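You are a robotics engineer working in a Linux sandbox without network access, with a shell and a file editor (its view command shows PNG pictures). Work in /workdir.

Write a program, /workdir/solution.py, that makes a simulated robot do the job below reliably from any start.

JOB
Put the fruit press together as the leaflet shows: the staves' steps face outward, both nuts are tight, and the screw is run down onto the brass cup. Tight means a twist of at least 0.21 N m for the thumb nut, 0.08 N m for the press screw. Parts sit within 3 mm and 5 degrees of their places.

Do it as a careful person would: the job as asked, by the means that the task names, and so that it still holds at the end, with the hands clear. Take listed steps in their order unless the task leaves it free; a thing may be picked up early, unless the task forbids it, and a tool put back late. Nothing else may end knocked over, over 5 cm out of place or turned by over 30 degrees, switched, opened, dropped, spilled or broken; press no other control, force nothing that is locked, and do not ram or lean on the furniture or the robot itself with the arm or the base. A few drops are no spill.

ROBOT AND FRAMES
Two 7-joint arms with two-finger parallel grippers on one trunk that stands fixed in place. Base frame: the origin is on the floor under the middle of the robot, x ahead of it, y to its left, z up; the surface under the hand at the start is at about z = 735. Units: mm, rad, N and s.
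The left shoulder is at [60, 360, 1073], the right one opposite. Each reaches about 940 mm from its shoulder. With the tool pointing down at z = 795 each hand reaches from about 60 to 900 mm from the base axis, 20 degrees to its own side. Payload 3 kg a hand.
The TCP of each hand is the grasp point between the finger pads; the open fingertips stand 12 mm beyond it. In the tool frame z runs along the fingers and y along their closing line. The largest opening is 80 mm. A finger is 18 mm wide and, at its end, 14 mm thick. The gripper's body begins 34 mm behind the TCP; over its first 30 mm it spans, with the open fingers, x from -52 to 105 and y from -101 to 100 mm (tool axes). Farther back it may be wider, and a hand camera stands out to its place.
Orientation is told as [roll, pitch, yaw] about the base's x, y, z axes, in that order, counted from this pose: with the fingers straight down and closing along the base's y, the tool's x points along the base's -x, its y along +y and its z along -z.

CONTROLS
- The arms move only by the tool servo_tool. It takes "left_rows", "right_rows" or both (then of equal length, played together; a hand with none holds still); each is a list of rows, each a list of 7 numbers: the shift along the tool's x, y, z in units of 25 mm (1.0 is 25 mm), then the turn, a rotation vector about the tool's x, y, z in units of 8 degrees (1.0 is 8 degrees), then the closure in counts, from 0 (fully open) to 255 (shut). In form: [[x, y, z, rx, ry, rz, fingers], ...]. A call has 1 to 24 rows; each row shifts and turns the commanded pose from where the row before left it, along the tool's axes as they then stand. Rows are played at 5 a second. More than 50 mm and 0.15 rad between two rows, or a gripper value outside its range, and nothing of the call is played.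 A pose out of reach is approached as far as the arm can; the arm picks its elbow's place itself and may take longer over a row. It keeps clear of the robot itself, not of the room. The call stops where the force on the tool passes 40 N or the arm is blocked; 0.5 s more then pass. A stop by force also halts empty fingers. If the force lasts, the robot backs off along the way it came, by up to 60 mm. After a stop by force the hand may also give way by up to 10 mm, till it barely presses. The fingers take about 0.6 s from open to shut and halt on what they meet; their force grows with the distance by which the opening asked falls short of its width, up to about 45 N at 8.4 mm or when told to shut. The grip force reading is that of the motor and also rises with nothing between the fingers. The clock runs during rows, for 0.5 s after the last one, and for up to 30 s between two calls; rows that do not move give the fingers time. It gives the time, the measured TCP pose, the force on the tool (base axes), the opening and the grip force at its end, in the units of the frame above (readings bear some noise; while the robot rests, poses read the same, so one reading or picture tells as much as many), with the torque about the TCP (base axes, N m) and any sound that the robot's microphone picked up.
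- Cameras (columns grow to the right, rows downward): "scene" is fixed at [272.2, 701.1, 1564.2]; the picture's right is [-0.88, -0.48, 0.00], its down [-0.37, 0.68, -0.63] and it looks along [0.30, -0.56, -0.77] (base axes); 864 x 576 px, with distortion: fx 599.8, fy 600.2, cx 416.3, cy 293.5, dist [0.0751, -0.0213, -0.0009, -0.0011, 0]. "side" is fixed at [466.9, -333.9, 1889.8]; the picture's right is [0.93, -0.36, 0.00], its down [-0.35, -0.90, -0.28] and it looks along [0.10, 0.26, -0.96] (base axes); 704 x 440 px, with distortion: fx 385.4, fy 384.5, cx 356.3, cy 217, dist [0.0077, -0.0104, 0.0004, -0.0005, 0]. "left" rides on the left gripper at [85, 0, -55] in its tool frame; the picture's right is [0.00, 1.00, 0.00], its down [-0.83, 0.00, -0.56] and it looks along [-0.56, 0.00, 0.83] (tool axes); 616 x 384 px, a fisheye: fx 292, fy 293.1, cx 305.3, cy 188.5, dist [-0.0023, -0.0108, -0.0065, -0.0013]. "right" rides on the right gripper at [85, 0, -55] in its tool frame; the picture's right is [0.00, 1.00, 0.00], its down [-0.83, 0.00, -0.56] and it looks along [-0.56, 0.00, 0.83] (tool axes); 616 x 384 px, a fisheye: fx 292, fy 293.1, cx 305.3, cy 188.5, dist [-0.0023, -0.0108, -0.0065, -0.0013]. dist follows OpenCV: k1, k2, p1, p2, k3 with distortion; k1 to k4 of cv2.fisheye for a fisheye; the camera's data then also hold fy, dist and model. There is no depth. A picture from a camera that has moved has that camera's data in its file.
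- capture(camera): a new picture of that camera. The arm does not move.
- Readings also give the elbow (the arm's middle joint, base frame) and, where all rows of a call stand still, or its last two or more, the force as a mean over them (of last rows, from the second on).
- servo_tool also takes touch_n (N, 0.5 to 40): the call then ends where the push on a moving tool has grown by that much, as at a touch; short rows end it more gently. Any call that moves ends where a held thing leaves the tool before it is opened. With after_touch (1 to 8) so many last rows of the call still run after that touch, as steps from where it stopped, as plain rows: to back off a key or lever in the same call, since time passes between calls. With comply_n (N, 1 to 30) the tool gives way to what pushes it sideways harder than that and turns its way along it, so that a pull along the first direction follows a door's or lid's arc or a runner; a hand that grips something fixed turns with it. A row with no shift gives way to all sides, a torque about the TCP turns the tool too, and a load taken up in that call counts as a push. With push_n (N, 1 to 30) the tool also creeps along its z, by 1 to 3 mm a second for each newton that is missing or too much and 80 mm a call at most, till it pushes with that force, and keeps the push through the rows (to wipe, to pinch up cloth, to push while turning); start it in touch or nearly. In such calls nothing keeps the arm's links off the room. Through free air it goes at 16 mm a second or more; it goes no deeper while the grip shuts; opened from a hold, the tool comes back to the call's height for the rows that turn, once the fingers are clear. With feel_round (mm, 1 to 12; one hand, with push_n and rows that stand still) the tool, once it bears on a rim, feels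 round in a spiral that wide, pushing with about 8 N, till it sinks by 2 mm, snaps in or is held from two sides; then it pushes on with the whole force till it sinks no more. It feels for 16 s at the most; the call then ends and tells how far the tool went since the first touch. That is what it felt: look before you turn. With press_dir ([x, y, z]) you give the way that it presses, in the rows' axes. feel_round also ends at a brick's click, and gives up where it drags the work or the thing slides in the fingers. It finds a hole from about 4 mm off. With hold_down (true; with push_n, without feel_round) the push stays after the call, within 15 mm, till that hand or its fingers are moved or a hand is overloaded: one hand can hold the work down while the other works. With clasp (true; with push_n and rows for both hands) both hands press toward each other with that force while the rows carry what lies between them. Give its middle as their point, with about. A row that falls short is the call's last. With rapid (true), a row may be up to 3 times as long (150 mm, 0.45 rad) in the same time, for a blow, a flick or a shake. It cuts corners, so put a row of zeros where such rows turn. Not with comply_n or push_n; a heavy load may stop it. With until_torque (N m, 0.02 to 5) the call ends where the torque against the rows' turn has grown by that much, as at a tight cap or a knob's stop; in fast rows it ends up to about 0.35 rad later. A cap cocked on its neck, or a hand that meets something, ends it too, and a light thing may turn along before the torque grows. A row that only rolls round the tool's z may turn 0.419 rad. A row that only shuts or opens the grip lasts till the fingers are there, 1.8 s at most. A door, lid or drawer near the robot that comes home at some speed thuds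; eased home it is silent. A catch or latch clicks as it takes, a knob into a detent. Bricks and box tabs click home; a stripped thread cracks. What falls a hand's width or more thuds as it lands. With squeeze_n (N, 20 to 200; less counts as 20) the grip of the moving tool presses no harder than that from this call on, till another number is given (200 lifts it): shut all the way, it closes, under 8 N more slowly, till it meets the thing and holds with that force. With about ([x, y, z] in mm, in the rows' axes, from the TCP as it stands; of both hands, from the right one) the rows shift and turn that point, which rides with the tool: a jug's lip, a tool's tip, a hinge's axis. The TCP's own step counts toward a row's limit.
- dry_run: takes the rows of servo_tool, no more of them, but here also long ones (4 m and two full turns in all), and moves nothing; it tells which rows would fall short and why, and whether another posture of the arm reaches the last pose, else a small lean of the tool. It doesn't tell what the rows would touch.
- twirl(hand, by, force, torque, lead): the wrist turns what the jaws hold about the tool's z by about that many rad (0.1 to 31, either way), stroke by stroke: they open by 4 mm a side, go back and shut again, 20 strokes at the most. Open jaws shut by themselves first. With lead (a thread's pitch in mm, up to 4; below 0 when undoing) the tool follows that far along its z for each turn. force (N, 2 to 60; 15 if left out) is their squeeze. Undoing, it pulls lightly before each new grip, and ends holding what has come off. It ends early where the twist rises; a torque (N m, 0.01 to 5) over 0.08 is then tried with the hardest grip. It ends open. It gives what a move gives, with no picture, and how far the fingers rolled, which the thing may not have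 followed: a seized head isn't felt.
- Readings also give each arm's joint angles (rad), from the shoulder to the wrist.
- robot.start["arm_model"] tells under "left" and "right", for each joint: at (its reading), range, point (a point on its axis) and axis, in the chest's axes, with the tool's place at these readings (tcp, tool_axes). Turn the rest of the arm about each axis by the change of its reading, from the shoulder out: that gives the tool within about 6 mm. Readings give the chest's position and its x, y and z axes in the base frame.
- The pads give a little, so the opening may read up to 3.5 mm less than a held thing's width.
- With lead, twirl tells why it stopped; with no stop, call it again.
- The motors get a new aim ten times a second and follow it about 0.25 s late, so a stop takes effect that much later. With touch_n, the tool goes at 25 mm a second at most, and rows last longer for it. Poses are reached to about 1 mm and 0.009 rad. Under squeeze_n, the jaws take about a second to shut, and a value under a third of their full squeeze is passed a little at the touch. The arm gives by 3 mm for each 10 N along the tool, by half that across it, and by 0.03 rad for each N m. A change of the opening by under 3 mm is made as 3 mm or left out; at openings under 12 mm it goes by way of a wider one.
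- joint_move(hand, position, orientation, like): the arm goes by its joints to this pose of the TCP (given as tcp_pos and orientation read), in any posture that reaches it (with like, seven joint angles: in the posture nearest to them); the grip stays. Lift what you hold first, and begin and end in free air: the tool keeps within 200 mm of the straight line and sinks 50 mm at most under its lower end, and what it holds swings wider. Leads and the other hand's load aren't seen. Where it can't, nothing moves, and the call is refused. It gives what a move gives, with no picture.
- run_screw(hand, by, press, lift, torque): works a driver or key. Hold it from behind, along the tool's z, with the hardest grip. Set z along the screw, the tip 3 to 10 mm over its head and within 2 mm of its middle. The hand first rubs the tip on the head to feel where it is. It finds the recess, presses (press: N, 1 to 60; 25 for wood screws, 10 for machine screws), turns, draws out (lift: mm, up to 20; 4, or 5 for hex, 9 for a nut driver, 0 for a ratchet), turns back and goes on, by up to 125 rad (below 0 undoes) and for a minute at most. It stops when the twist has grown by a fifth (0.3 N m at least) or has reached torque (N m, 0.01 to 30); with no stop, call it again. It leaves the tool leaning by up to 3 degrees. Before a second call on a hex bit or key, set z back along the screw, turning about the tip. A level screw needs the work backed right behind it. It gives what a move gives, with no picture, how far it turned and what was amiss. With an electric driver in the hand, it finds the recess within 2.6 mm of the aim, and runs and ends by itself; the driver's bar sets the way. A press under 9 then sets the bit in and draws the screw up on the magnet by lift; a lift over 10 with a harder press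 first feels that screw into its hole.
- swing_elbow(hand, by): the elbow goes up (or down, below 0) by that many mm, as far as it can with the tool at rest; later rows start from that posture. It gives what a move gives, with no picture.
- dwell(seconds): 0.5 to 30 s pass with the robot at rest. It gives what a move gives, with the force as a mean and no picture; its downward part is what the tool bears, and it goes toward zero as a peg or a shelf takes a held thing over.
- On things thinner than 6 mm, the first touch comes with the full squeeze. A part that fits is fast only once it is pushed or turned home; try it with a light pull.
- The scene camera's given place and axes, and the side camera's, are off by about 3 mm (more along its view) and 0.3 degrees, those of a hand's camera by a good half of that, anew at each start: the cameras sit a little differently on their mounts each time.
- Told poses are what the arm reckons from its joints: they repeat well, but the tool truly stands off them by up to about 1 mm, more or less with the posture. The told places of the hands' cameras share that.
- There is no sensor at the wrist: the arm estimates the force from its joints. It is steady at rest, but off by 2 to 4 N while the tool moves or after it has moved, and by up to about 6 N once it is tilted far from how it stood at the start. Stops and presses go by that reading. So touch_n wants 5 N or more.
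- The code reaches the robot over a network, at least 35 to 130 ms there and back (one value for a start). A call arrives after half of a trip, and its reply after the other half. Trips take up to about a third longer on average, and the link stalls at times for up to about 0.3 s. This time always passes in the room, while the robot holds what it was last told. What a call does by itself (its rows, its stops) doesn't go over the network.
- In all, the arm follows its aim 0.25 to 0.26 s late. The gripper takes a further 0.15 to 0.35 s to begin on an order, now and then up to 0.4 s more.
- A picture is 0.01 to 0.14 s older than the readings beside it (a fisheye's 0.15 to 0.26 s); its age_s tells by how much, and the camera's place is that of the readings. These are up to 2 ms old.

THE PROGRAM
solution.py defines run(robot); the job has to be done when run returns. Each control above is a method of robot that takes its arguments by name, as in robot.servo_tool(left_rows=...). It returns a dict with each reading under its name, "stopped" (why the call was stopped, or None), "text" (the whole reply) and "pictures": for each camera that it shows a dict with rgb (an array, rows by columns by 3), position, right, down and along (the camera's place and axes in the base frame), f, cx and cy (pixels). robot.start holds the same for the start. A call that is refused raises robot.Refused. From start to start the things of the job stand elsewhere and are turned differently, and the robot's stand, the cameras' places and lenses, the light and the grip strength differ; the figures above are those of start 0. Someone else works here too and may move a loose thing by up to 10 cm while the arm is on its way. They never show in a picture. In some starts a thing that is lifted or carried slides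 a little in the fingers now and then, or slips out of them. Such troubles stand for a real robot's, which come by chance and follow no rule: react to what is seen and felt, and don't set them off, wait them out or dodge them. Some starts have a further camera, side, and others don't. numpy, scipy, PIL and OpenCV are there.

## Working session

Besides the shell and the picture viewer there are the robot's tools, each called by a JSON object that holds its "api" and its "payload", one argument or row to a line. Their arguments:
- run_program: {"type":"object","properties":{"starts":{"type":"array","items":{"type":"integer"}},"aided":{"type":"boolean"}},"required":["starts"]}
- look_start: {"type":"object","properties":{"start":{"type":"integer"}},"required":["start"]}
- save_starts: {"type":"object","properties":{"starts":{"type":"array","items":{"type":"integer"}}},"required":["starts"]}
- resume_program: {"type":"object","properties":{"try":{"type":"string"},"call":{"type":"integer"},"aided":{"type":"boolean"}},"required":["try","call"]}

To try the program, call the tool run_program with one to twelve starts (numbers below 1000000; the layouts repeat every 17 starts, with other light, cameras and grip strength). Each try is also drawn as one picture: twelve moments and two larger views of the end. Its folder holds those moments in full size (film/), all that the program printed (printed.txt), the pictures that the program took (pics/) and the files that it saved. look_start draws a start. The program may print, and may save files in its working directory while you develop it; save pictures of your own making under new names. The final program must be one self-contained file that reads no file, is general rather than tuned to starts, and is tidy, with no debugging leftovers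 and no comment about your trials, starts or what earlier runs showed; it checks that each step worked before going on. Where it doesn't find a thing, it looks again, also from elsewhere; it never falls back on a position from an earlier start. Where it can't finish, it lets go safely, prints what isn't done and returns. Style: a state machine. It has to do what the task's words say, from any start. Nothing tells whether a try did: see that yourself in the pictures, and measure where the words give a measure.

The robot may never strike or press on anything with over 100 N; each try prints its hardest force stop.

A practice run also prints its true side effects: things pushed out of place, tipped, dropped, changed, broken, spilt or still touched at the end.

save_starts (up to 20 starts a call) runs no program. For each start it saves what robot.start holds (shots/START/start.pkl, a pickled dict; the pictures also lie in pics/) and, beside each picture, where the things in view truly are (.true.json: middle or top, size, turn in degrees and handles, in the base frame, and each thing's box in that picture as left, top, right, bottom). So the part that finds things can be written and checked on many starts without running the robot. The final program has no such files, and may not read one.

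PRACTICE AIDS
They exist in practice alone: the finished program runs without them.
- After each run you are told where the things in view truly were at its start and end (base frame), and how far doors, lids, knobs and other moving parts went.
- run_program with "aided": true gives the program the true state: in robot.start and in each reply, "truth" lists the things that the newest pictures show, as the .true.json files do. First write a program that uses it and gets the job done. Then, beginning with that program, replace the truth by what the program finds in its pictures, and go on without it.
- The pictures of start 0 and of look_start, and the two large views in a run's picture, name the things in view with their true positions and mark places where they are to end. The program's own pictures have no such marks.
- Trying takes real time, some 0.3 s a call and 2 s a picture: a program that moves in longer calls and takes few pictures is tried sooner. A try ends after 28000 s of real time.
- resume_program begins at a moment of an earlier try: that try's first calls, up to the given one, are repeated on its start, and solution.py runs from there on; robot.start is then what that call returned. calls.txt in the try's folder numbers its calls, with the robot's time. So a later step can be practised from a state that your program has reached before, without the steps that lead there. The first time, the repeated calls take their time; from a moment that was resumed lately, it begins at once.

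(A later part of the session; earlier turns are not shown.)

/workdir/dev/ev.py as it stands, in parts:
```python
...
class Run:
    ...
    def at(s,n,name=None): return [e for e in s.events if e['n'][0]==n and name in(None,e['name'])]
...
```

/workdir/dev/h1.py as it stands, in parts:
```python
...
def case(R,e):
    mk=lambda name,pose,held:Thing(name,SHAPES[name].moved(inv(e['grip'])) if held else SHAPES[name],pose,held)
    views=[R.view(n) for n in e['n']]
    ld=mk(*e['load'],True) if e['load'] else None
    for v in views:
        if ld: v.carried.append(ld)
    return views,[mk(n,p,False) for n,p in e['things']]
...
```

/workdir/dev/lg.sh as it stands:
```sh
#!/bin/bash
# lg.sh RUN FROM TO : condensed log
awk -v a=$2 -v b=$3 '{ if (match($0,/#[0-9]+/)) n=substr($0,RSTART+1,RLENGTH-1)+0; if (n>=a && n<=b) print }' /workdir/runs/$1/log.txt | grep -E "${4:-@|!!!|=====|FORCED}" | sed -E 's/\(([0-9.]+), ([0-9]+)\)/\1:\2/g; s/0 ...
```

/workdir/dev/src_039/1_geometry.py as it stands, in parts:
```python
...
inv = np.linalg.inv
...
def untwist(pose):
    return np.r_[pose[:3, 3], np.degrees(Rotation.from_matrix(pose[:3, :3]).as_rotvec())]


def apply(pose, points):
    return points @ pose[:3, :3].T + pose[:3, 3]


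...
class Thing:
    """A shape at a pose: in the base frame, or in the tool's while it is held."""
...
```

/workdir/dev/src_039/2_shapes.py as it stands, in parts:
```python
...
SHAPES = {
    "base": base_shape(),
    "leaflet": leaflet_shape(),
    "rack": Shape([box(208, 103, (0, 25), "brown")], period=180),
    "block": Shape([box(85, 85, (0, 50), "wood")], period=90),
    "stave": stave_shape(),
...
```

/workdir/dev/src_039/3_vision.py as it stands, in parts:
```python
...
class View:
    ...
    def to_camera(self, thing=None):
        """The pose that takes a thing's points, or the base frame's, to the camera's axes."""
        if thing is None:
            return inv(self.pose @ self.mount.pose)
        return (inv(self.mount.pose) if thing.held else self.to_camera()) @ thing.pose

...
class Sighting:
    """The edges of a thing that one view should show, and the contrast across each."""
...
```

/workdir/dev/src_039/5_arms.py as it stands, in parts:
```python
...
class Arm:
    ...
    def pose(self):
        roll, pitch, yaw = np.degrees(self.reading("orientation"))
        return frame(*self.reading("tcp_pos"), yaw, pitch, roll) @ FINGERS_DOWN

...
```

```bash
cd /workdir; cat src/3_vision.py
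```

```text
# ---------------------------------------------------------------- pictures

CAMERA = frame(85, 0, -55, pitch=-34.2) @ frame(yaw=90)     # as built, in the tool frame


@dataclass(eq=False)
class Mount:
    """Where a hand's camera sits in the tool frame."""
    pose: np.ndarray


class View:
    """A picture of a hand's camera, with the tool's pose, its opening and its load."""

    def __init__(self, picture, pose, mount, opening, load=None):
        self.pose, self.mount = pose, mount
        self.fingers = Thing("fingers", finger_shape(opening), np.eye(4), held=True)
        self.carried = [self.fingers, load] if load else [self.fingers]
        self.focal = np.array([picture["f"], picture.get("fy", picture["f"])])
        self.centre = np.array([picture["cx"], picture["cy"]]) - 0.5
        self.lens = np.r_[np.asarray(picture["dist"], float)[3::-1], 1]
        self.image = cv2.GaussianBlur(picture["rgb"].astype(np.float32), (0, 0), 0.6)

    def to_camera(self, thing=None):
        """The pose that takes a thing's points, or the base frame's, to the camera's axes."""
        if thing is None:
            return inv(self.pose @ self.mount.pose)
        return (inv(self.mount.pose) if thing.held else self.to_camera()) @ thing.pose

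    def project(self, points):
        radius = np.hypot(points[..., 0], points[..., 1]) + 1e-9
        angle = np.arctan2(radius, points[..., 2])
        scale = angle * np.polyval(self.lens, np.minimum(angle, 1.2) ** 2) / radius
        return points[..., :2] * scale[..., None] * self.focal + self.centre

    def shows(self, pixels):
        """Whether the pixels lie in the lens's circle and above the gripper's body."""
        right, down = np.moveaxis((pixels - self.centre) / self.focal, -1, 0)
        return ((np.hypot(right, down) < 1.0) & (pixels[..., 1] > 3)
                & (down < 0.63 - 0.2 * right ** 2))

    def silhouette(self, solids, grow):
        """The pixels that the solids cover, and so many more all round."""
        cover = np.zeros(self.image.shape[:2], np.uint8)
        for solid in solids:
            pixels = self.project(apply(self.to_camera(), surface([solid], 12)))
            hull = cv2.convexHull(pixels.astype(np.int32))
            cv2.fillConvexPoly(cover, hull, 1)
            cv2.polylines(cover, [hull], True, 1, 2 * grow + 1)
        return cover > 0

    def sample(self, pixels, image=None):
        return cv2.remap(self.image if image is None else image, pixels.astype(np.float32),
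                         None, cv2.INTER_LINEAR, borderMode=cv2.BORDER_REPLICATE)


class Sighting:
    """The edges of a thing that one view should show, and the contrast across each."""
    STEP = 0.25

    def __init__(self, view, thing, others, slack):
        self.view, self.thing = view, thing
        to_camera = view.to_camera(thing)
        eye = inv(to_camera)[:3, 3]
        edges = np.vstack([thing.shape.marks] + [
            solid.edges(eye) for solid in thing.shape.solids if solid.sharp])
        edges = move_edges(to_camera, edges)
        edges = edges[view.shows(view.project(edges[:, :3]))]
        for other in [] if thing is view.fingers else {thing, *view.carried, *others}:
            pose = view.to_camera(other)
            for solid in other.shape.solids:
                grow = -0.15 if other is thing else 1.0
                edges = edges[~solid.moved(pose).hides(edges[:, :3], np.zeros(3), grow)]
        pixels = view.project(edges[:, :3])
        along = view.project(edges[:, :3] + edges[:, 3:6]) - pixels
        per_mm = norm(along, axis=1)
        scale = view.focal[0] / norm(edges[:, :3], axis=1)
        keep = per_mm > 0.3 * scale
        self.points = apply(inv(to_camera), edges[keep, :3])
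        self.pixels, along = pixels[keep], along[keep] / per_mm[keep, None]
        self.normals = along[:, ::-1] * [1, -1]
        if not keep.any():
            return
        self.middle = int((slack * scale.max() + 4) / self.STEP)
        offsets = np.arange(-self.middle - 3, self.middle + 4) * self.STEP
        cuts = self.pixels[:, None] + self.normals[:, None] * offsets[:, None]
        profile = sum(view.sample(cuts + k * along[:, None]) for k in (-1, 0, 1)) / 3
        slope = profile[:, 6:] - profile[:, :-6]
        sign = edges[keep, 6:]
        self.contrast = np.where(sign, np.maximum(sign * slope[..., 0], 0),
                                 norm(slope, axis=2) / math.sqrt(3))

    def offsets(self):
        """How far each edge has moved across itself since the sighting was made, in pixels."""
        pixels = self.view.project(apply(self.view.to_camera(self.thing), self.points))
        return ((pixels - self.pixels) * self.normals).sum(axis=1)

    def slopes(self, body, axes):
        """Change of the offsets with each of the body's six moves that is named."""
        pose, before = body.pose, self.offsets()
        columns = []
        for step in np.eye(6)[axes] * 0.05:
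            body.pose = pose @ twist(step)
            columns.append((self.offsets() - before) / 0.05)
        body.pose = pose
        return np.array(columns).T

    def peaks(self):
        c = self.contrast
        is_peak = (c[:, 1:-1] >= c[:, 2:]) & (c[:, 1:-1] > c[:, :-2])
        return np.pad(is_peak * np.clip((c[:, 1:-1] - 3) / 12, 0, 1), ((0, 0), (1, 1)))

    def rating(self, blur):
        """For each edge and offset, how near a clear edge of the picture is."""
        span = np.arange(-int(2 * blur / self.STEP), int(2 * blur / self.STEP) + 1)
        peaks = np.pad(self.peaks(), ((0, 0), (len(span) // 2,) * 2))
        width = self.contrast.shape[1]
        return np.max([peaks[:, i:i + width] * math.exp(-(k * self.STEP / blur) ** 2)
                       for i, k in enumerate(span)], axis=0)

    def matches(self, reach):
        """Offset and strength of the picture's best edge near each of the model's."""
        grid = (np.arange(self.contrast.shape[1]) - self.middle) * self.STEP
        near = np.exp(-((grid - self.offsets()[:, None]) / reach) ** 2)
        peaks = self.peaks()
        best = np.argmax(peaks * near * self.contrast ** 0.3, axis=1)
        best = np.clip(best, 1, len(grid) - 2)
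        rows = np.arange(len(best))
        a, b, c = (self.contrast[rows, best + k] for k in (-1, 0, 1))
        fine = np.clip(0.5 * (a - c) / np.minimum(a - 2 * b + c, -1e-6), -1, 1)
        return grid[best] + fine * self.STEP, peaks[rows, best] * (near[rows, best] > 0.1)


def sight(pairs, others, slack):
    sightings = [Sighting(view, thing, others, slack) for view, thing in pairs]
    return [s for s in sightings if len(s.points) >= 6]


def search(sightings, body, spread):
    """Move the body, within the spread of its six moves, to where the edges match best."""
    spread = np.asarray(spread, float)
    axes = spread > 0
    slopes = [s.slopes(body, axes) for s in sightings]
    random = np.random.default_rng(0)
    best = np.zeros((1, axes.sum()))
    for share, blur, count in ((1, 2.5, 2500), (0.25, 1.6, 1200), (0.08, 1.0, 600)):
        tries = best[random.integers(len(best), size=count)]
        tries = np.vstack([best, tries + random.uniform(-share, share, tries.shape)])
        score = -0.02 * sum(len(s.points) for s in sightings) * (tries ** 2).mean(axis=1)
        for s, slope in zip(sightings, slopes):
            rating = s.rating(blur)
            index = np.rint((tries * spread[axes]) @ slope.T / s.STEP).astype(int) + s.middle
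            index = np.clip(index, 0, rating.shape[1] - 1)
            score += rating[np.arange(len(rating)), index].sum(axis=1)
        best = tries[np.argsort(-score)[:12]]
    move = np.zeros(6)
    move[axes] = best[0] * spread[axes]
    body.pose = body.pose @ twist(move)


def adjust(sightings, priors):
    """Robust least squares on the edges. Priors: {body: (pose, its six uncertainties)}.

    Returns the share of the edges that the pictures show where they should be.
    """
    axes = {body: np.asarray(sigma) > 0 for body, (_, sigma) in priors.items()}
    ends = np.cumsum([a.sum() for a in axes.values()])
    columns = {body: slice(end - axes[body].sum(), end) for body, end in zip(axes, ends)}
    stiffness = np.concatenate([np.asarray(sigma, float)[axes[body]] ** -2
                                for body, (_, sigma) in priors.items()])
    blocks = []
    for s in sightings:
        blocks.append(np.zeros((len(s.points), ends[-1])))
        for body in {s.thing, s.view, s.view.mount} & set(priors):
            blocks[-1][:, columns[body]] = s.slopes(body, axes[body])
    jacobian = np.vstack(blocks)
    for reach in (2.5, 1.8, 1.3, 1.0, 1.0):
        found, strength = np.hstack([s.matches(reach) for s in sightings])
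        error = np.concatenate([s.offsets() for s in sightings]) - found
        drift = np.concatenate([untwist(inv(pose) @ body.pose)[axes[body]]
                                for body, (pose, _) in priors.items()])
        step = np.zeros(ends[-1])
        for _ in range(4):
            weight = strength / (1 + ((error + jacobian @ step) / (0.4 * reach)) ** 2) / 0.7 ** 2
            step = -np.linalg.solve((jacobian.T * weight) @ jacobian + np.diag(stiffness),
                                    jacobian.T @ (weight * error) + stiffness * drift)
        for body in priors:
            move = np.zeros(6)
            move[axes[body]] = step[columns[body]]
            body.pose = body.pose @ twist(move)
    return float(np.mean(strength * np.exp(-(error + jacobian @ step) ** 2)))


def measure(thing, views, spread, others=(), sigma=None):
    """Fit the thing's pose to the views; returns how well it matches, 0 to 1."""
    spread = np.asarray(spread, float)
    pairs = [(view, thing) for view in views]
    prior = thing.pose, spread if sigma is None else sigma
    size = max(norm(s.pose[:3, 3]) + norm(s.half) for s in thing.shape.solids)
    sightings = sight(pairs, others, norm(spread[:3]) + math.radians(spread[3:].max()) * size)
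    if sightings:
        search(sightings, thing, spread)
        sightings = sight(pairs, others, 2)
    return adjust(sightings, {thing: prior}) if sightings else 0.0


def calibrate(mount, views, base=None):
    """Fit the camera's mount to the finger pads in its views, and to the base if given."""
    pairs = [(view, view.fingers) for view in views]
    priors = {mount: (CAMERA, (2, 2, 2.5, 0.15, 0.15, 0.15))}
    if base is None:
        search(sight(pairs, [], 8), mount, (6, 6, 7, 0, 0, 0))
    else:
        measure(base, views, (4, 4, 4, 0, 0, 3))
        pairs += [(view, base) for view in views]
        priors[base] = base.pose, (9, 9, 9, 0, 0, 9)
        priors.update({view: (view.pose, (0.3, 0.3, 0.3, 0.06, 0.06, 0.06)) for view in views})
    return [adjust(sight(pairs, [], 2), priors) for _ in range(2)][-1]
```

```bash
cd /workdir/dev; python3 ev.py 039_start84 346:raw 349:raw 353:raw 355:raw 358:raw 360:raw; cd ..; dev/lg.sh 039_start84 370 470 "@|!!!|=====|^[A-Z]" 150 | head -90
```

```text
RECOVER after #370 cpu 110
CARRY after #370 cpu 110
ALIGN after #372 cpu 110
    @375 nut(held) m0.23 [0.0 0.0 0.0 0.0 0.0 0.0] -> [0.0 0.0 0.0 0.0 0.0 0.0]
    @375 nut(held) m0.27 [-4.5 -0.3 3.6 0.0 0.2 -0.1] -> [-4.5 -0.3 3.6 0.0 0.2 -0.1]
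INSERT after #375 cpu 114
RELEASE after #377 cpu 114
CHOOSE after #379 cpu 114
===== nut right grip [-1.0 0.0 15.4 0.0 0.0 -10.0] () seat [98 0 190 0 0 180]
REACH after #379 cpu 115
    @381 nut m0.83 [0.2 0.1 0.0 0.0 0.0 14.1] -> [587.2 -521.6 735.0 33.3]
GRASP after #381 cpu 115
    @383 nut m0.64 [-0.0 0.0 0.0 0.0 0.0 -0.0] -> [587.2 -521.6 735.0 33.2]
CARRY after #384 cpu 115
ALIGN after #386 cpu 115
    @389 nut(held) m0.30 [1.3 -0.2 -0.6 0.1 -0.8 -0.1] -> [1.3 -0.2 -0.6 0.1 -0.8 -0.1]
    @389 nut(held) m0.32 [2.3 0.3 -1.9 -0.7 2.7 0.3] -> [3.6 0.1 -2.4 -0.5 1.9 0.2]
    @389 base m0.57 [0.2 0.3 0.0 0.0 0.0 -0.4] -> [593.2 -85.3 734.5 -88.1]
    @389 base m0.57 [-0.1 0.0 -0.4 0.0 0.0 -0.0] -> [593.2 -85.2 734.1 -88.2]
INSERT after #389 cpu 119
RELEASE after #391 cpu 119
CHECK after #393 cpu 119
    @394 nut m0.47 [0.7 -0.1 0.2 -0.3 -0.1 -11.9] -> [596.7 -183.4 932.8 80.0]
CHOOSE after #394 cpu 119
===== nut right grip [0.0 0.0 14.0 0.0 0.0 0.0] () seat [98 0 190 0 0 180]
REACH after #394 cpu 119
    @396 nut m0.54 [-0.4 0.4 0.0 0.0 0.0 -1.8] -> [596.2 -183.4 932.8 48.2]
GRASP after #396 cpu 119
    @398 nut m0.49 [-0.0 0.0 0.0 0.0 0.0 0.4] -> [596.2 -183.5 932.8 48.7]
TIGHTEN after #399 cpu 119
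RELEASE after #429 cpu 120
CHECK after #431 cpu 120
    @432 nut m0.59 [-0.9 -0.1 -2.2 0.0 -0.4 -8.7] -> [596.2 -183.2 924.5 15.9]
CHOOSE after #432 cpu 120
===== nut right grip [-1.0 0.0 15.4 0.0 0.0 -10.0] () seat [-98 0 190 0 0 180]
REACH after #432 cpu 120
    @434 nut m0.77 [0.3 -0.2 0.0 0.0 0.0 0.3] -> [358.0 -451.0 735.0 4.9]
GRASP after #435 cpu 121
    @437 nut m0.22 [0.0 -0.0 0.0 0.0 0.0 -0.0] -> [358.0 -451.0 735.0 4.9]
  !!! the nut is not where it was
RECOVER after #437 cpu 121
SEARCH after #439 cpu 121
    @446 nut m0.80 [-0.3 0.2 0.0 0.0 0.0 0.1] -> [357.7 -450.8 735.0 5.0]
    @446 nut m0.80 [-0.0 -0.0 0.0 0.0 0.0 0.1] -> [357.7 -450.8 735.0 5.1]
CHOOSE after #446 cpu 121
===== nut right grip [-1.0 0.0 15.4 0.0 0.0 -10.0] () seat [-98 0 190 0 0 180]
REACH after #446 cpu 122
    @448 nut m0.76 [0.1 -0.1 0.0 0.0 0.0 0.0] -> [357.7 -450.9 735.0 5.1]
GRASP after #449 cpu 122
    @451 nut m0.19 [0.0 0.0 0.0 0.0 0.0 0.0] -> [357.7 -450.9 735.0 5.1]
  !!! the nut is not where it was
RECOVER after #451 cpu 122
SEARCH after #453 cpu 122
    @462 nut m0.75 [0.0 -0.1 0.0 0.0 0.0 0.1] -> [357.8 -451.1 735.0 5.2]
    @462 nut m0.75 [-0.0 -0.0 0.0 0.0 0.0 -0.0] -> [357.8 -451.1 735.0 5.2]
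CHOOSE after #462 cpu 122
===== nut right grip [0.0 0.0 14.0 0.0 0.0 0.0] () seat [-98 0 190 0 0 180]
REACH after #462 cpu 123
    @464 nut m0.81 [-0.2 -0.2 0.0 0.0 0.0 0.1] -> [357.6 -451.3 735.0 5.2]
GRASP after #465 cpu 123
    @467 nut m0.29 [0.4 0.6 0.0 0.0 0.0 -0.2] -> [357.9 -450.6 735.0 5.1]
CARRY after #468 cpu 123
ALIGN after #470 cpu 123
```

View /workdir/out/a.png

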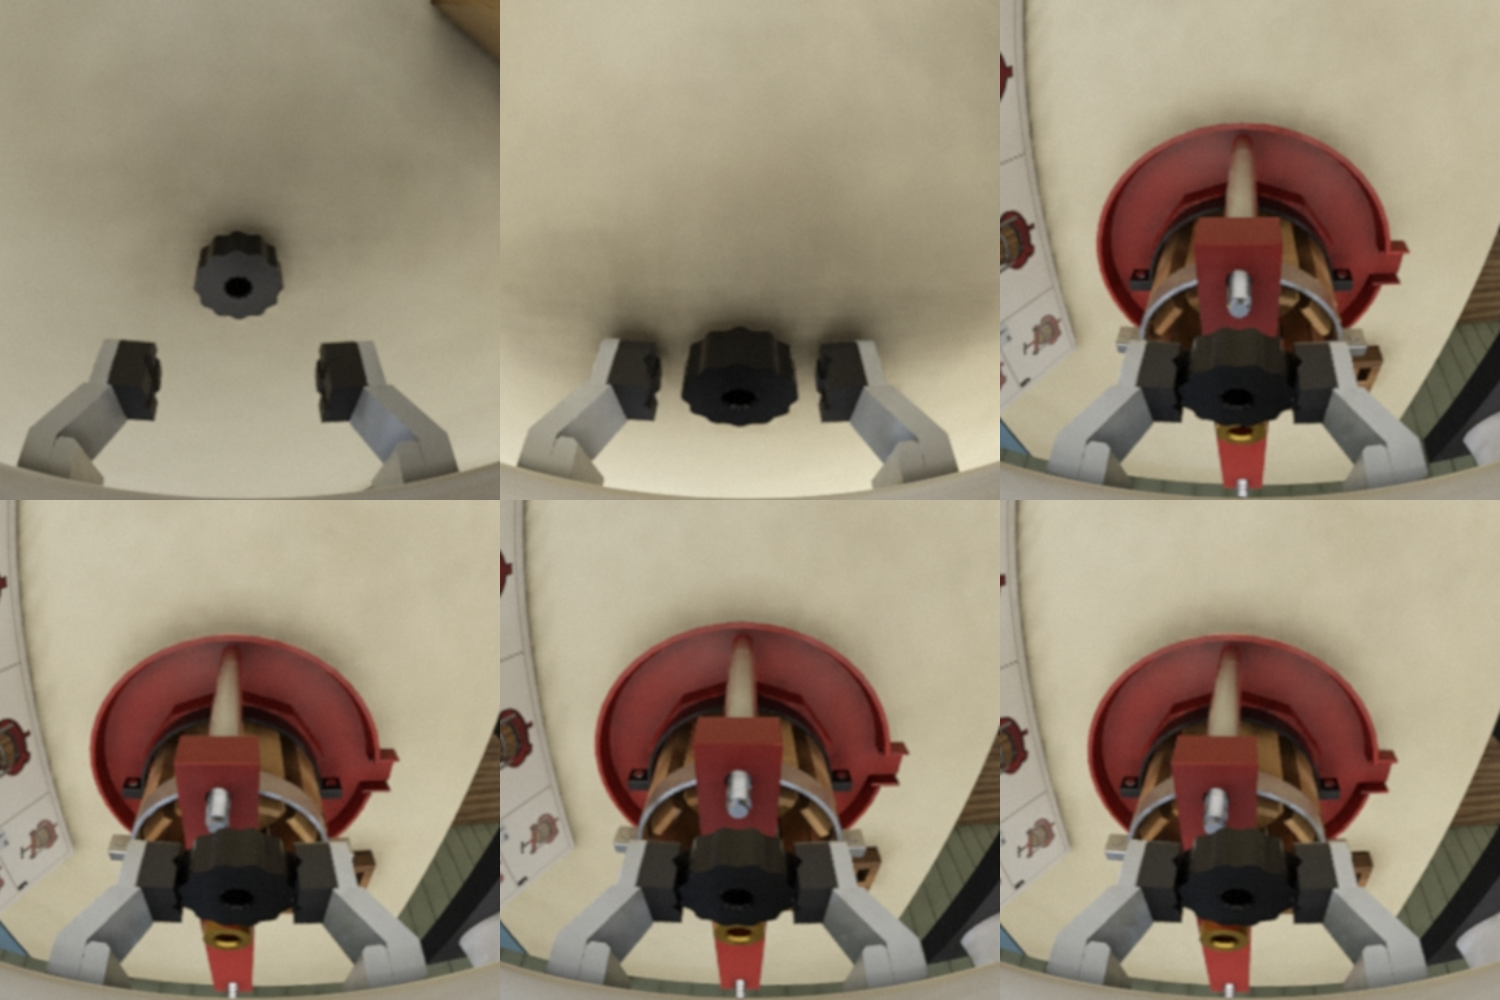

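```bash
cd /workdir; for s in 87 101; do echo == $s; grep -B3 -E "stave is not seen in the fingers|stave is not where" runs/039_start$s/log.txt | grep "@" | cut -c1-170 | head -14; done;  grep -B3 -E "screw is not seen in the fingers|screw has slid" runs/039_start84/log.txt | grep "@" | cut -c1-170 | head -14
```

```text
== 87
    @150 stave(held) m0.07 [0.0 0.0 0.0 0.0 0.0 0.0] -> [0.0 0.0 0.0 0.0 0.0 0.0]
    @150 stave(held) m0.18 [0.0 0.0 0.0 0.0 0.0 0.0] -> [0.0 0.0 0.0 0.0 0.0 0.0]
    @155 stave(held) m0.16 [0.0 0.0 0.0 0.0 0.0 0.0] -> [0.0 0.0 0.0 0.0 0.0 0.0]
    @155 stave(held) m0.19 [0.0 0.0 0.0 0.0 0.0 0.0] -> [0.0 0.0 0.0 0.0 0.0 0.0]
    @160 stave(held) m0.14 [0.0 0.0 0.0 0.0 0.0 0.0] -> [0.0 0.0 0.0 0.0 0.0 0.0]
    @160 stave(held) m0.21 [0.0 0.0 0.0 0.0 0.0 0.0] -> [0.0 0.0 0.0 0.0 0.0 0.0]
    @165 stave(held) m0.13 [0.0 0.0 0.0 0.0 0.0 0.0] -> [0.0 0.0 0.0 0.0 0.0 0.0]
    @165 stave(held) m0.21 [0.0 0.0 0.0 0.0 0.0 0.0] -> [0.0 0.0 0.0 0.0 0.0 0.0]
    @202 stave m0.00 [-0.0 0.0 0.0 -0.0 0.0 0.0] -> [652.4 178.1 768.6 179.5]
    @225 stave m0.00 [0.0 0.0 0.0 0.0 0.0 -0.0] -> [652.9 178.4 768.1 179.0]
== 101
    @117 stave(held) m0.10 [0.0 0.0 0.0 0.0 0.0 0.0] -> [0.0 0.0 0.0 0.0 0.0 0.0]
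    @117 stave(held) m0.18 [0.0 0.0 0.0 0.0 0.0 0.0] -> [0.0 0.0 0.0 0.0 0.0 0.0]
    @122 stave(held) m0.08 [0.0 0.0 0.0 0.0 0.0 0.0] -> [0.0 0.0 0.0 0.0 0.0 0.0]
    @122 stave(held) m0.19 [0.0 0.0 0.0 0.0 0.0 0.0] -> [0.0 0.0 0.0 0.0 0.0 0.0]
    @127 stave(held) m0.10 [0.0 0.0 0.0 0.0 0.0 0.0] -> [0.0 0.0 0.0 0.0 0.0 0.0]
    @127 stave(held) m0.20 [0.0 0.0 0.0 0.0 0.0 0.0] -> [0.0 0.0 0.0 0.0 0.0 0.0]
    @132 stave(held) m0.09 [0.0 0.0 0.0 0.0 0.0 0.0] -> [0.0 0.0 0.0 0.0 0.0 0.0]
    @132 stave(held) m0.16 [0.0 0.0 0.0 0.0 0.0 0.0] -> [0.0 0.0 0.0 0.0 0.0 0.0]
    @500 screw(held) m0.24 [0.0 0.0 0.0 0.0 0.0 0.0] -> [0.0 0.0 0.0 0.0 0.0 0.0]
    @500 screw(held) m0.33 [-0.4 -0.2 6.9 -0.8 -1.3 0.5] -> [-0.4 -0.2 6.9 -0.8 -1.3 0.5]
    @505 screw(held) m0.24 [0.0 0.0 0.0 0.0 0.0 0.0] -> [0.0 0.0 0.0 0.0 0.0 0.0]
    @505 screw(held) m0.34 [4.6 -0.9 3.0 -0.7 3.0 2.9] -> [4.6 -0.9 3.0 -0.7 3.0 2.9]
    @510 screw(held) m0.35 [5.0 -0.9 2.9 -0.4 2.2 2.8] -> [5.0 -0.9 2.9 -0.4 2.2 2.8]
    @510 beam m0.70 [0.2 0.1 -0.0 0.0 -0.0 0.1] -> [592.8 -85.3 907.4 91.9]
    @510 beam m0.70 [-0.1 0.0 0.1 -0.0 0.0 0.0] -> [592.8 -85.4 907.5 91.9]
```

```bash
cd /workdir/dev; python3 ev.py 039_start87 148:raw 150:raw 202:raw; cp ../out/a.png ../out/b1.png; python3 ev.py 039_start101 115:raw 117:raw 132:raw; cp ../out/a.png ../out/b2.png; python3 ev.py 039_start84 498:raw 500:raw 510:raw; python3 -c "
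import cv2,numpy as np
a=[cv2.imread('/workdir/out/'+f) for f in ('b1.png','b2.png','a.png')]
cv2.imwrite('/workdir/out/a.png',cv2.resize(np.vstack(a),None,fx=.85,fy=.85,interpolation=cv2.INTER_AREA))"; cd ..;  dev/lg.sh 039_start87 138 240 "@|!!!|=====" 150 | grep -v "(held) m0.[01]" | head -50
```

```text
===== stave right grip [-3.0 4.5 96.9 -90.0 -0.0 -10.0] () seat [53 17 45 0 0 18]
    @140 stave m0.77 [-0.7 0.5 0.0 0.0 0.0 1.0] -> [627.9 176.5 743.0 -179.1]
    @143 stave m0.75 [0.3 -0.0 0.0 0.0 0.0 0.0] -> [627.6 176.5 743.0 -179.0]
  !!! the stave is not seen in the fingers
  !!! the stave is not seen in the fingers
    @160 stave(held) m0.21 [0.0 0.0 0.0 0.0 0.0 0.0] -> [0.0 0.0 0.0 0.0 0.0 0.0]
  !!! the stave is not seen in the fingers
    @165 stave(held) m0.21 [0.0 0.0 0.0 0.0 0.0 0.0] -> [0.0 0.0 0.0 0.0 0.0 0.0]
  !!! the stave is not seen in the fingers
    @171 stave(held) m0.22 [0.0 0.0 0.0 0.0 0.0 0.0] -> [0.0 0.0 0.0 0.0 0.0 0.0]
  !!! the stave did not go in
  !!! the stave has slipped out of the fingers
    @187 rack m0.77 [0.2 0.1 0.0 0.0 0.0 0.0] -> [586.3 150.5 735.0 0.9]
    @187 rack m0.77 [0.0 -0.0 0.0 0.0 0.0 -0.0] -> [586.3 150.5 735.0 0.9]
    @187 stave m0.19 [0.0 0.0 0.0 -0.0 -0.0 -0.0] -> [626.1 173.5 783.3 -179.5]
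    @180 HUNT4 stave r0.66 [602 178 768]  lean 90 [-1.0 0.0 -0.0] [0.66 0.65 0.15 0.16 0.51 0.56 0.18 0.18]
    @191 HUNT3 stave r0.49 [602 179 768]  lean 91 [-1.0 0.0 -0.0] [0.49 0.47 0.12 0.15 0.37 0.40 0.13 0.13]
===== stave right grip [-9.8 0.0 26.9 0.0 -0.0 -78.8] ('stave', 2, 0) seat [652 179 769 -128 2 126]
    @200 stave m0.82 [0.1 0.4 -0.6 0.2 -0.3 -0.1] -> [652.4 178.1 768.6 179.5]
    @202 stave m0.00 [-0.0 0.0 0.0 -0.0 0.0 0.0] -> [652.4 178.1 768.6 179.5]
  !!! the stave is not where it was
    @211 rack m0.78 [-0.0 0.0 0.0 0.0 0.0 -0.1] -> [586.3 150.6 735.0 0.7]
    @211 rack m0.78 [0.0 -0.0 0.0 0.0 0.0 -0.0] -> [586.3 150.6 735.0 0.7]
    @211 stave m0.18 [-0.0 0.0 0.0 -0.0 0.0 0.0] -> [652.4 178.1 768.6 179.5]
    @205 HUNT4 stave r0.71 [602 179 767]  lean 90 [-1.0 0.0 -0.0] [0.71 0.70 0.18 0.17 0.55 0.59 0.18 0.18]
    @216 HUNT3 stave r0.58 [602 180 768]  lean 90 [-1.0 0.0 0.0] [0.58 0.55 0.14 0.13 0.44 0.44 0.14 0.15]
===== stave left grip [-9.8 0.0 27.1 0.0 -0.0 -78.0] ('stave', 2, 0) seat [652 179 768 -127 1 127]
    @223 stave m0.81 [-0.4 0.2 -1.4 -0.0 0.1 -0.2] -> [652.9 178.4 768.1 179.0]
    @225 stave m0.00 [0.0 0.0 0.0 0.0 0.0 -0.0] -> [652.9 178.4 768.1 179.0]
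  !!! the stave is not where it was
    @235 rack m0.75 [-0.5 0.4 0.0 0.0 0.0 0.2] -> [585.8 150.9 735.0 0.9]
    @235 rack m0.76 [0.0 -0.0 0.0 0.0 0.0 -0.0] -> [585.8 150.9 735.0 0.9]
    @235 stave m0.15 [0.0 0.0 0.0 0.0 0.0 -0.0] -> [652.9 178.4 768.1 179.0]
    @228 HUNT4 stave r0.71 [601 179 767]  lean 90 [-1.0 -0.0 0.0] [0.71 0.69 0.16 0.17 0.58 0.53 0.19 0.18]
    @237 HUNT3 stave r0.55 [602 179 768]  lean 90 [-1.0 -0.0 0.0] [0.53 0.55 0.12 0.12 0.43 0.42 0.14 0.15]
```

View /workdir/out/a.png

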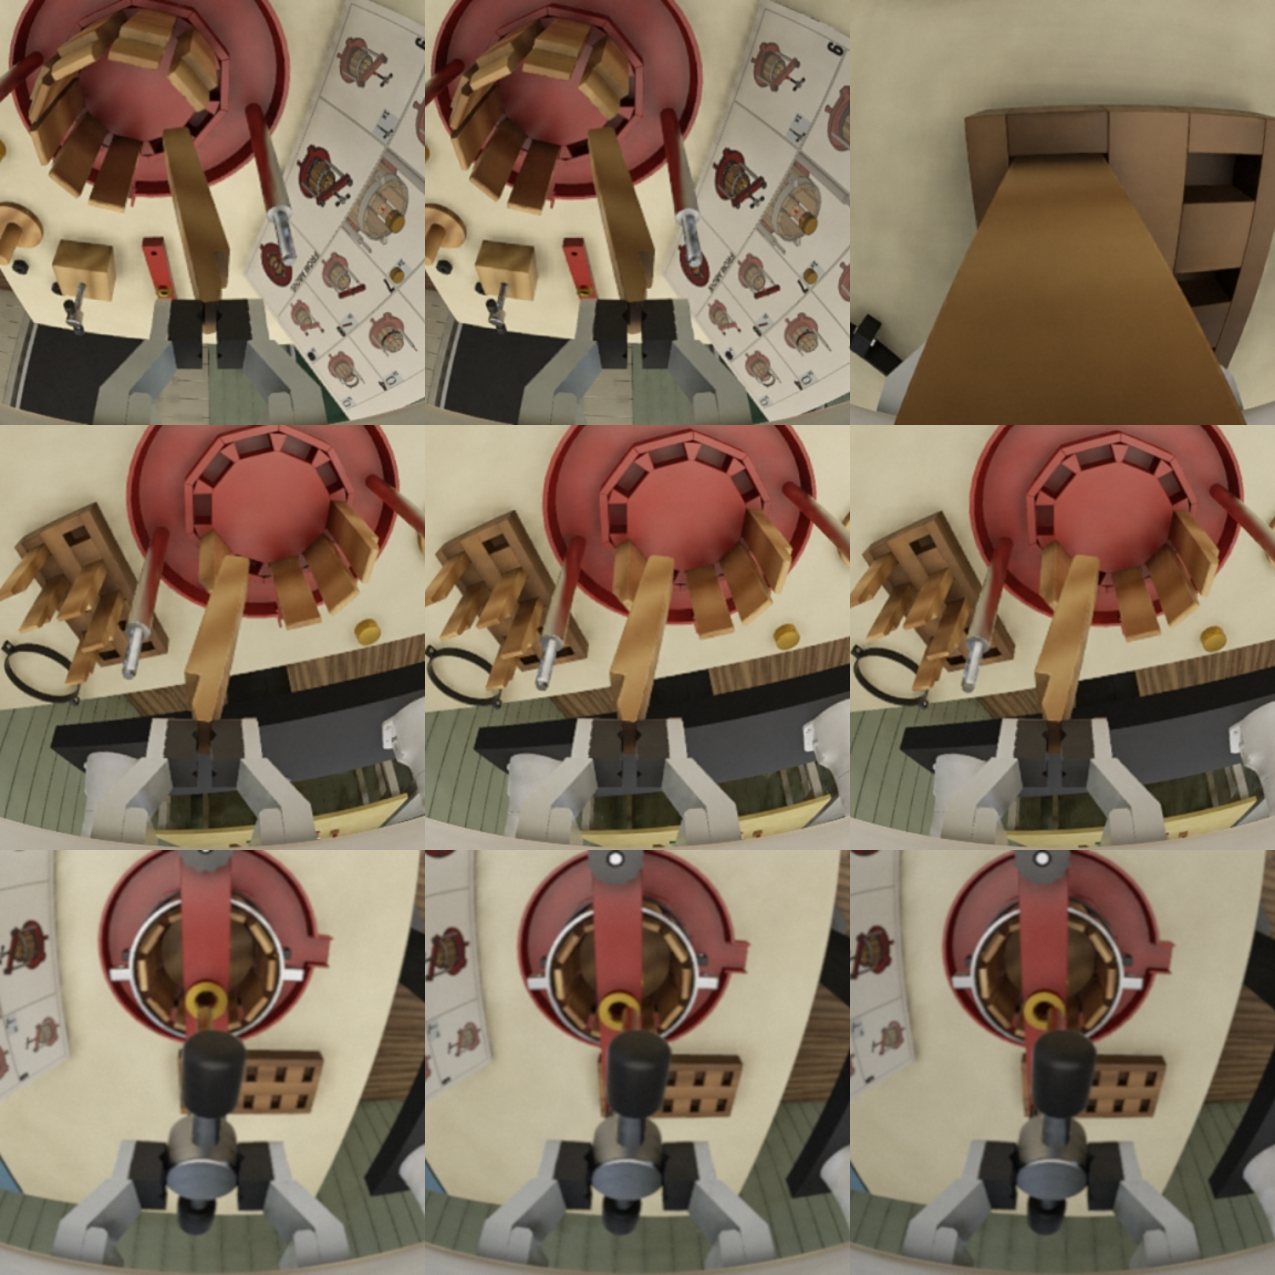

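```bash
cd /workdir/dev; cat > g1.py <<'E'
from h1 import *
import collections
rows=collections.defaultdict(list)
for d in sorted(glob.glob('/workdir/runs/03[689]_start*')):
    R=Run(d.split('/')[-1])
    st=[(c[0],c[1]) for c in R.D['checks']]
    seen=set()
    for e in R.events:
        if e.get('hunt'): continue
        state=[s for n,s in st if n<e['n'][-1]][-1]
        key=(state,e['name'],e['held'])
        if (key,e['n'][-1]) in seen: continue
        seen.add((key,e['n'][-1]))
        rows[key].append((e['m'],d.split('/')[-1],e['n'][-1]))
for k in sorted(rows):
    if k[0] in('SEARCH','EXAMINE','TAKE_OVER'): continue
    m=np.array([r[0] for r in rows[k]])
    print(k,len(m),np.percentile(m,[0,5,15,50]).round(2),' '.join(f'{r[1][2]}_{r[1][9:]}@{r[2]}' for r in sorted(rows[k])[:3] if r[0]<.33))
E
python3 g1.py; cat > g2.py <<'E'
from h1 import *
R=Run('039_start87')
e=R.at(202)[0]
views,others=case(R,e)
t=Thing('stave',SHAPES['stave'],e['before'])
v=views[0]
for oth in (others,[]):
    s=Sighting(v,t,oth,5); print(len(s.points))
print(apply(v.to_camera(t),np.array([[0,0,0],[0,0,100.]])))
print(untwist(inv(v.pose)@t.pose))
E
python3 g2.py; grep -n -A14 "def hides" ../src/1_geometry.py
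```

```text
('ALIGN', 'base', False) 594 [0.21 0.66 0.7  0.77] 6_69@396
('ALIGN', 'beam', False) 35 [0.55 0.67 0.71 0.76] 
('ALIGN', 'beam', True) 46 [0.28 0.3  0.36 0.6 ] 6_79@306 6_79@333 6_79@315
('ALIGN', 'cup', True) 36 [0.48 0.59 0.63 0.7 ] 
('ALIGN', 'narrow hoop', True) 37 [0.69 0.71 0.75 0.79] 
('ALIGN', 'nut', True) 74 [0.2  0.23 0.51 0.63] 9_84@355 9_84@365 9_84@360
('ALIGN', 'plate', False) 36 [0.26 0.41 0.46 0.59] 8_96@260
('ALIGN', 'plate', True) 38 [0.51 0.58 0.6  0.67] 
('ALIGN', 'screw', True) 37 [0.24 0.25 0.43 0.58] 9_84@500 9_84@505 9_84@510
('ALIGN', 'stave', True) 382 [0.07 0.54 0.61 0.71] 9_87@150 9_101@122 9_101@132
('ALIGN', 'wide hoop', True) 36 [0.59 0.64 0.66 0.71] 
('CHECK', 'beam', False) 38 [0.1  0.17 0.68 0.75] 6_76@319 6_69@296 6_69@372
('CHECK', 'cup', False) 36 [0.6  0.63 0.65 0.71] 
('CHECK', 'narrow hoop', False) 36 [0.6  0.63 0.64 0.71] 
('CHECK', 'nut', False) 104 [0.42 0.5  0.55 0.66] 
('CHECK', 'plate', False) 36 [0.44 0.48 0.53 0.68] 
('CHECK', 'screw', False) 34 [0.5  0.51 0.55 0.59] 
('CHECK', 'stave', False) 360 [0.39 0.48 0.54 0.66] 
('CHECK', 'wide hoop', False) 36 [0.58 0.61 0.71 0.78] 
('GRASP', 'beam', False) 42 [0.35 0.44 0.55 0.64] 
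('GRASP', 'cup', False) 36 [0.48 0.57 0.63 0.7 ] 
('GRASP', 'narrow hoop', False) 38 [0.39 0.45 0.47 0.56] 
('GRASP', 'nut', False) 108 [0.   0.35 0.48 0.59] 8_91@358 9_84@451 9_84@437
('GRASP', 'plate', False) 36 [0.44 0.46 0.48 0.53] 
('GRASP', 'screw', False) 35 [0.42 0.6  0.63 0.68] 
('GRASP', 'stave', False) 373 [0.   0.49 0.54 0.64] 9_87@202 9_87@225
('GRASP', 'wide hoop', False) 36 [0.44 0.5  0.56 0.66] 
('INSPECT', 'base', False) 33 [0.68 0.71 0.75 0.78] 
('INSPECT', 'beam', False) 33 [0.63 0.64 0.67 0.71] 
('INSPECT', 'cup', False) 33 [0.5  0.55 0.57 0.65] 
('INSPECT', 'narrow hoop', False) 33 [0.49 0.51 0.54 0.59] 
('INSPECT', 'nut', False) 33 [0.5  0.55 0.59 0.64] 
('INSPECT', 'plate', False) 33 [0.56 0.58 0.63 0.77] 
('INSPECT', 'screw', False) 33 [0.55 0.56 0.59 0.61] 
('INSPECT', 'wide hoop', False) 33 [0.33 0.39 0.44 0.5 ] 
('REACH', 'beam', False) 44 [0.47 0.63 0.73 0.78] 
('REACH', 'cup', False) 37 [0.   0.68 0.72 0.8 ] 9_87@403
('REACH', 'narrow hoop', False) 38 [0.36 0.43 0.46 0.55] 
('REACH', 'nut', False) 111 [0.   0.54 0.63 0.73] 9_102@277 8_97@317 8_94@287
('REACH', 'plate', False) 40 [0.03 0.04 0.54 0.63] 6_76@252 6_79@233 9_103@237
('REACH', 'screw', False) 35 [0.57 0.58 0.62 0.66] 
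('REACH', 'stave', False) 373 [0.36 0.43 0.5  0.63] 
('REACH', 'wide hoop', False) 38 [0.02 0.46 0.59 0.72] 6_68@195 9_104@219
0
74
[[ -0.07  11.57  91.46]
 [  0.06 103.82 130.05]]
[  24.72   -0.06   14.64   -0.   -101.67    0.05]
134:    def hides(self, points, eye, grow):
135-        """Whether the solid, grown by so much, lies between each point and the eye."""
136-        start = (points - self.pose[:3, 3]) @ self.pose[:3, :3]
137-        ray = (eye - points) @ self.pose[:3, :3]
138-        length = norm(ray, axis=1)
139-        ray = ray / length[:, None] + 1e-9
140-        half = self.half + grow
141-        a, b = (-half - start) / ray, (half - start) / ray
142-        enter = np.maximum(np.minimum(a, b).max(axis=1), 0)
143-        leave = np.minimum(np.maximum(a, b).min(axis=1), length)
144-        if not self.round:
145-            return leave - enter > 0.3
146-        level = (ray[:, :2] ** 2).sum(axis=1)
147-        nearest = -(start[:, :2] * ray[:, :2]).sum(axis=1) / level
148-        miss = ((start[:, :2] + nearest[:, None] * ray[:, :2]) ** 2).sum(axis=1)
```

```bash
cd /workdir/dev; cat > g2.py <<'E'
from h1 import *
for run,n in (('039_start87',202),('038_start91',358)):
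    R=Run(run)
    e=R.at(n)[0]
    views,others=case(R,e)
    t=Thing(e['name'],SHAPES[e['name']],e['before'])
    v=views[0]
    print(run,len(Sighting(v,t,[],5).points),[(o.name,len(Sighting(v,t,[o],5).points),o.pose[:3,3].round()) for o in others if len(Sighting(v,t,[o],5).points)<len(Sighting(v,t,[],5).points)])
E
python3 g2.py; cd ..; dev/lg.sh 039_start87 240 300 "@|!!!|=====" 150 | head -24;  dev/lg.sh 038_start91 353 375 "@|!!!|=====" 150; cat src/2_shapes.py | sed -n 1,107p
```

```text
039_start87 74 [('stave', 0, array([670., 178., 743.]))]
038_start91 125 []
    @237 HUNT3 stave r0.55 [602 179 768]  lean 90 [-1.0 -0.0 0.0] [0.53 0.55 0.12 0.12 0.43 0.42 0.14 0.15]
===== stave left grip [-10.0 0.0 40.0 0.0 -0.0 -89.8] ('stave', 0, 0) seat [552 180 767 1 90 -1]
    @243 stave m0.72 [-0.5 -0.0 -0.4 -0.0 0.8 0.1] -> [551.2 180.3 768.0 -1.1]
    @245 stave m0.55 [-0.2 0.4 -0.0 0.0 -0.2 0.3] -> [551.2 180.7 768.2 -0.9]
    @257 identify stave m0.59 [-0.6 -0.1 100.3 -179.5 0.7 -0.5]  [0.36 0.59 0.30 0.32 0.39 0.54 0.32 0.36]
    @257 identify stave m0.57 [-0.0 0.0 -0.1 0.1 0.1 0.1]  [0.57 0.36 0.36 0.32 0.54 0.38 0.32 0.32]
  !!! the stave is held otherwise than thought
  !!! the other hand can't take the stave
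    @271 HUNT3 stave r0.66 [445 -23 742]  lean 90 [-1.0 0.0 -0.0] [0.66 0.55 0.33 0.08 0.48 0.50 0.11 0.00]
===== stave left grip [-7.5 0.0 40.0 0.0 -0.0 -90.3] ('stave', 0, 0) seat [479 -59 742 -100 43 100]
    @281 stave m0.56 [2.0 -0.4 1.1 0.1 -0.6 -0.1] -> [479.0 -57.6 740.4 133.7]
    @283 stave m0.59 [-0.2 0.0 -0.2 -0.0 -0.1 0.0] -> [479.1 -57.8 740.6 133.8]
    @295 identify stave m0.58 [-1.2 -0.8 0.0 -1.2 -0.2 -0.5]  [0.58 0.44 0.32 0.29 0.40 0.45 0.29 0.31]
    @295 identify stave m0.62 [0.1 2.3 0.2 1.5 -0.1 0.1]  [0.62 0.45 0.30 0.31 0.38 0.43 0.29 0.30]
    @354 nut m0.86 [-0.5 -0.2 0.0 0.0 0.0 -2.5] -> [563.4 -259.0 735.0 -82.9]
    @358 nut m0.00 [0.0 0.0 0.0 0.0 0.0 -0.0] -> [563.4 -259.0 735.0 -82.9]
  !!! the nut is not where it was
    @367 nut m0.25 [0.0 0.0 0.0 0.0 0.0 -0.0] -> [563.4 -259.0 735.0 -82.9]
    @361 HUNT4 nut r0.89 [485 -270 743]  lean 1 [-0.0 0.0 1.0] [0.89 0.79 0.71 0.63]
    @369 HUNT3 nut r0.74 [486 -270 743]  lean 0 [-0.0 0.0 1.0] [0.74 0.62 0.33 0.28]
===== nut right grip [0.0 0.0 14.0 0.0 0.0 0.0] () seat [98 0 190 0 0 180]
    @375 nut m0.68 [-0.2 -0.1 0.0 -0.0 0.0 -0.2] -> [485.7 -269.8 735.0 94.2]
# ---------------------------------------------------------------- the things

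POST = 98.0             # from the base's axis, along its x; the spout points along its -y
RING = 56.0             # the pockets' distance from the axis
FLOOR = 63.0            # heights above the table: the basket's floor
SHOULDER = 172.0        # and the posts' shoulders
POCKETS = [frame(yaw=18 + 36 * k) @ frame(x=RING, z=45) for k in range(10)]
SLOTS = [frame(42 * i, 26 * j, 8) for i in range(-2, 3) for j in (-1, 1)]
LEVEL_X = frame(pitch=90)


def base_shape():
    solids = [rod(117.7, (45, 60.9), "red", bore=113.7, sharp=False),
              rod(116, (25, 45), "red", sharp=False),
              rod(70, (45, FLOOR), "red", sharp=False),
              box(36, (-138, -116), (38, 55), "red", sharp=False)]
    for x in (-POST, POST):
        solids += [rod(7.2, (45, SHOULDER), at=frame(x)), rod(3.9, (SHOULDER, 204), at=frame(x))]
    mouth = outline([(7.3 * a, 13.3 * b, FLOOR - 45)
                     for a, b in ((-1, -1), (1, -1), (1, 1), (-1, 1), (-1, -1))], -1, 4)
    marks = [move_edges(pocket, mouth) for pocket in POCKETS]
    return Shape(solids, np.vstack([*marks, circle(117.7, 60.9), circle(113.7, 60.9)]))


def leaflet_shape():
    board = frame(pitch=30)
    drawings = [rod(radius, (-0.5, 0), "print", board @ frame(0, y, z) @ LEVEL_X, sharp=False)
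                for y, z, radius in ((-125, 52, 31), (26, 50, 27), (151, 215, 20))]
    return Shape([box((0, 5), 420, (8, 307), at=board),
                  box((0, 165), 420, (0, 5), sharp=False),
                  box((50, 130), 280, (0, 85), sharp=False), *drawings])


def stave_shape():
    """The step faces +x; the tongue is chamfered on that side."""
    profile = [(-7, 82), (-7, 100), (-2, 100), (1, 94), (1, 82)]
    marks = [outline([(x, y, z) for x, z in profile]) for y in (-12.9, 12.9)]
    marks += [line((x, -13, z), (x, 13, z)) for x, z in profile[1:]]
    return Shape([box(13.8, 25.8, (0, 82), "wood"),
                  box((-7, 1), 25.8, (82, 94), "wood", sharp=False),
                  box((-7, -2), 25.8, (94, 100), "wood", sharp=False)], np.vstack(marks))


def hoop_shape(radius, colour):
    lugs = [box((radius, radius + 16), 9.8, (0, 16.3), colour, frame(yaw=a)) for a in (0, 180)]
    return Shape([rod(radius, (0, 16.3), colour, bore=radius - 2.4), *lugs], period=180, alone=True)


def beam_shape():
    holes = [move_edges(frame(x), circle(4.7, 18, -1)) for x in (-POST, POST)]
    return Shape([box(227.4, 29.7, (0, 18), "red"), rod(13.45, (18, 26.1), "brass", bore=7.9)],
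                 np.vstack(holes), period=180, alone=True)


def nut_shape():
    """A head with twelve ribs on a narrow collar."""
    angle = np.radians(np.arange(0, 360, 5))
    rim = (14.8 + 0.55 * np.cos(12 * angle))[:, None] * np.c_[np.cos(angle), np.sin(angle)]
    along = np.roll(rim, -1, axis=0) - np.roll(rim, 1, axis=0)
    along /= norm(along, axis=1)[:, None]
    rims = [np.c_[rim, np.full(len(rim), z), along, np.zeros((len(rim), 2))] for z in (5, 16.9)]
    return Shape([rod(14.5, (5, 16.9), "dark", sharp=False), rod(8, (0, 5), sharp=False)],
                 np.vstack([*rims, circle(4.6, 16.9, -1), circle(4.6, 0)]), period=30, alone=True)


def screw_shape():
    bar = frame(z=109) @ LEVEL_X
    return Shape([rod(5.6, (0, 99.3), "steel"), rod(11.7, (99.3, 117.8), "steel"),
                  rod(4.2, (-27, 27), at=bar), rod(7.5, (27, 44), "dark", bar),
                  rod(7.5, (-44, -27), "dark", bar)], period=180)


SHAPES = {
    "base": base_shape(),
    "leaflet": leaflet_shape(),
    "rack": Shape([box(208, 103, (0, 25), "brown")], period=180),
    "block": Shape([box(85, 85, (0, 50), "wood")], period=90),
    "stave": stave_shape(),
    "wide hoop": hoop_shape(68.3, "dark"),
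    "narrow hoop": hoop_shape(62.2, "steel"),
    "plate": Shape([rod(46.3, (0, 10.5), "wood"), rod(13.9, (10.5, 70), "wood")], period=0,
                   alone=True),
    "cup": Shape([rod(17.8, (0, 17), "brass")], circle(14.4, 0), period=0, alone=True),
    "beam": beam_shape(),
    "nut": nut_shape(),
    "screw": screw_shape(),
}
FULL_RACK = Shape(SHAPES["rack"].solids
                  + [box(13.8, 25.8, (17, 82), "wood", slot) for slot in SLOTS]
                  + [box(13.8, 25.8, (82, 100), "wood", slot, sharp=False) for slot in SLOTS],
                  period=180)


def finger_shape(opening):
    """The fingers in the tool frame, with the edges of their dark pads."""
    solids, marks = [], []
    for side in (1, -1):
        inner, front, back = (side * (opening / 2 + d) for d in (0, 9.35, 8.0))
        solids += [box(18, sorted((inner, inner + side * 14)), (-6, 9.5), sharp=False),
                   box(20, sorted((back, inner + side * 25)), (-36, -4), sharp=False)]
        marks += [outline([(8.84, inner + side, 9.3), (8.84, front, 9.3), (8.84, front, -6)],
                          side, 1.3),
                  outline([(8.84, back, -6), (-7.9, back, -6), (-7.9, inner + side, -6)],
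                          side, 1.3)]
    return Shape(solids, np.vstack(marks))
```

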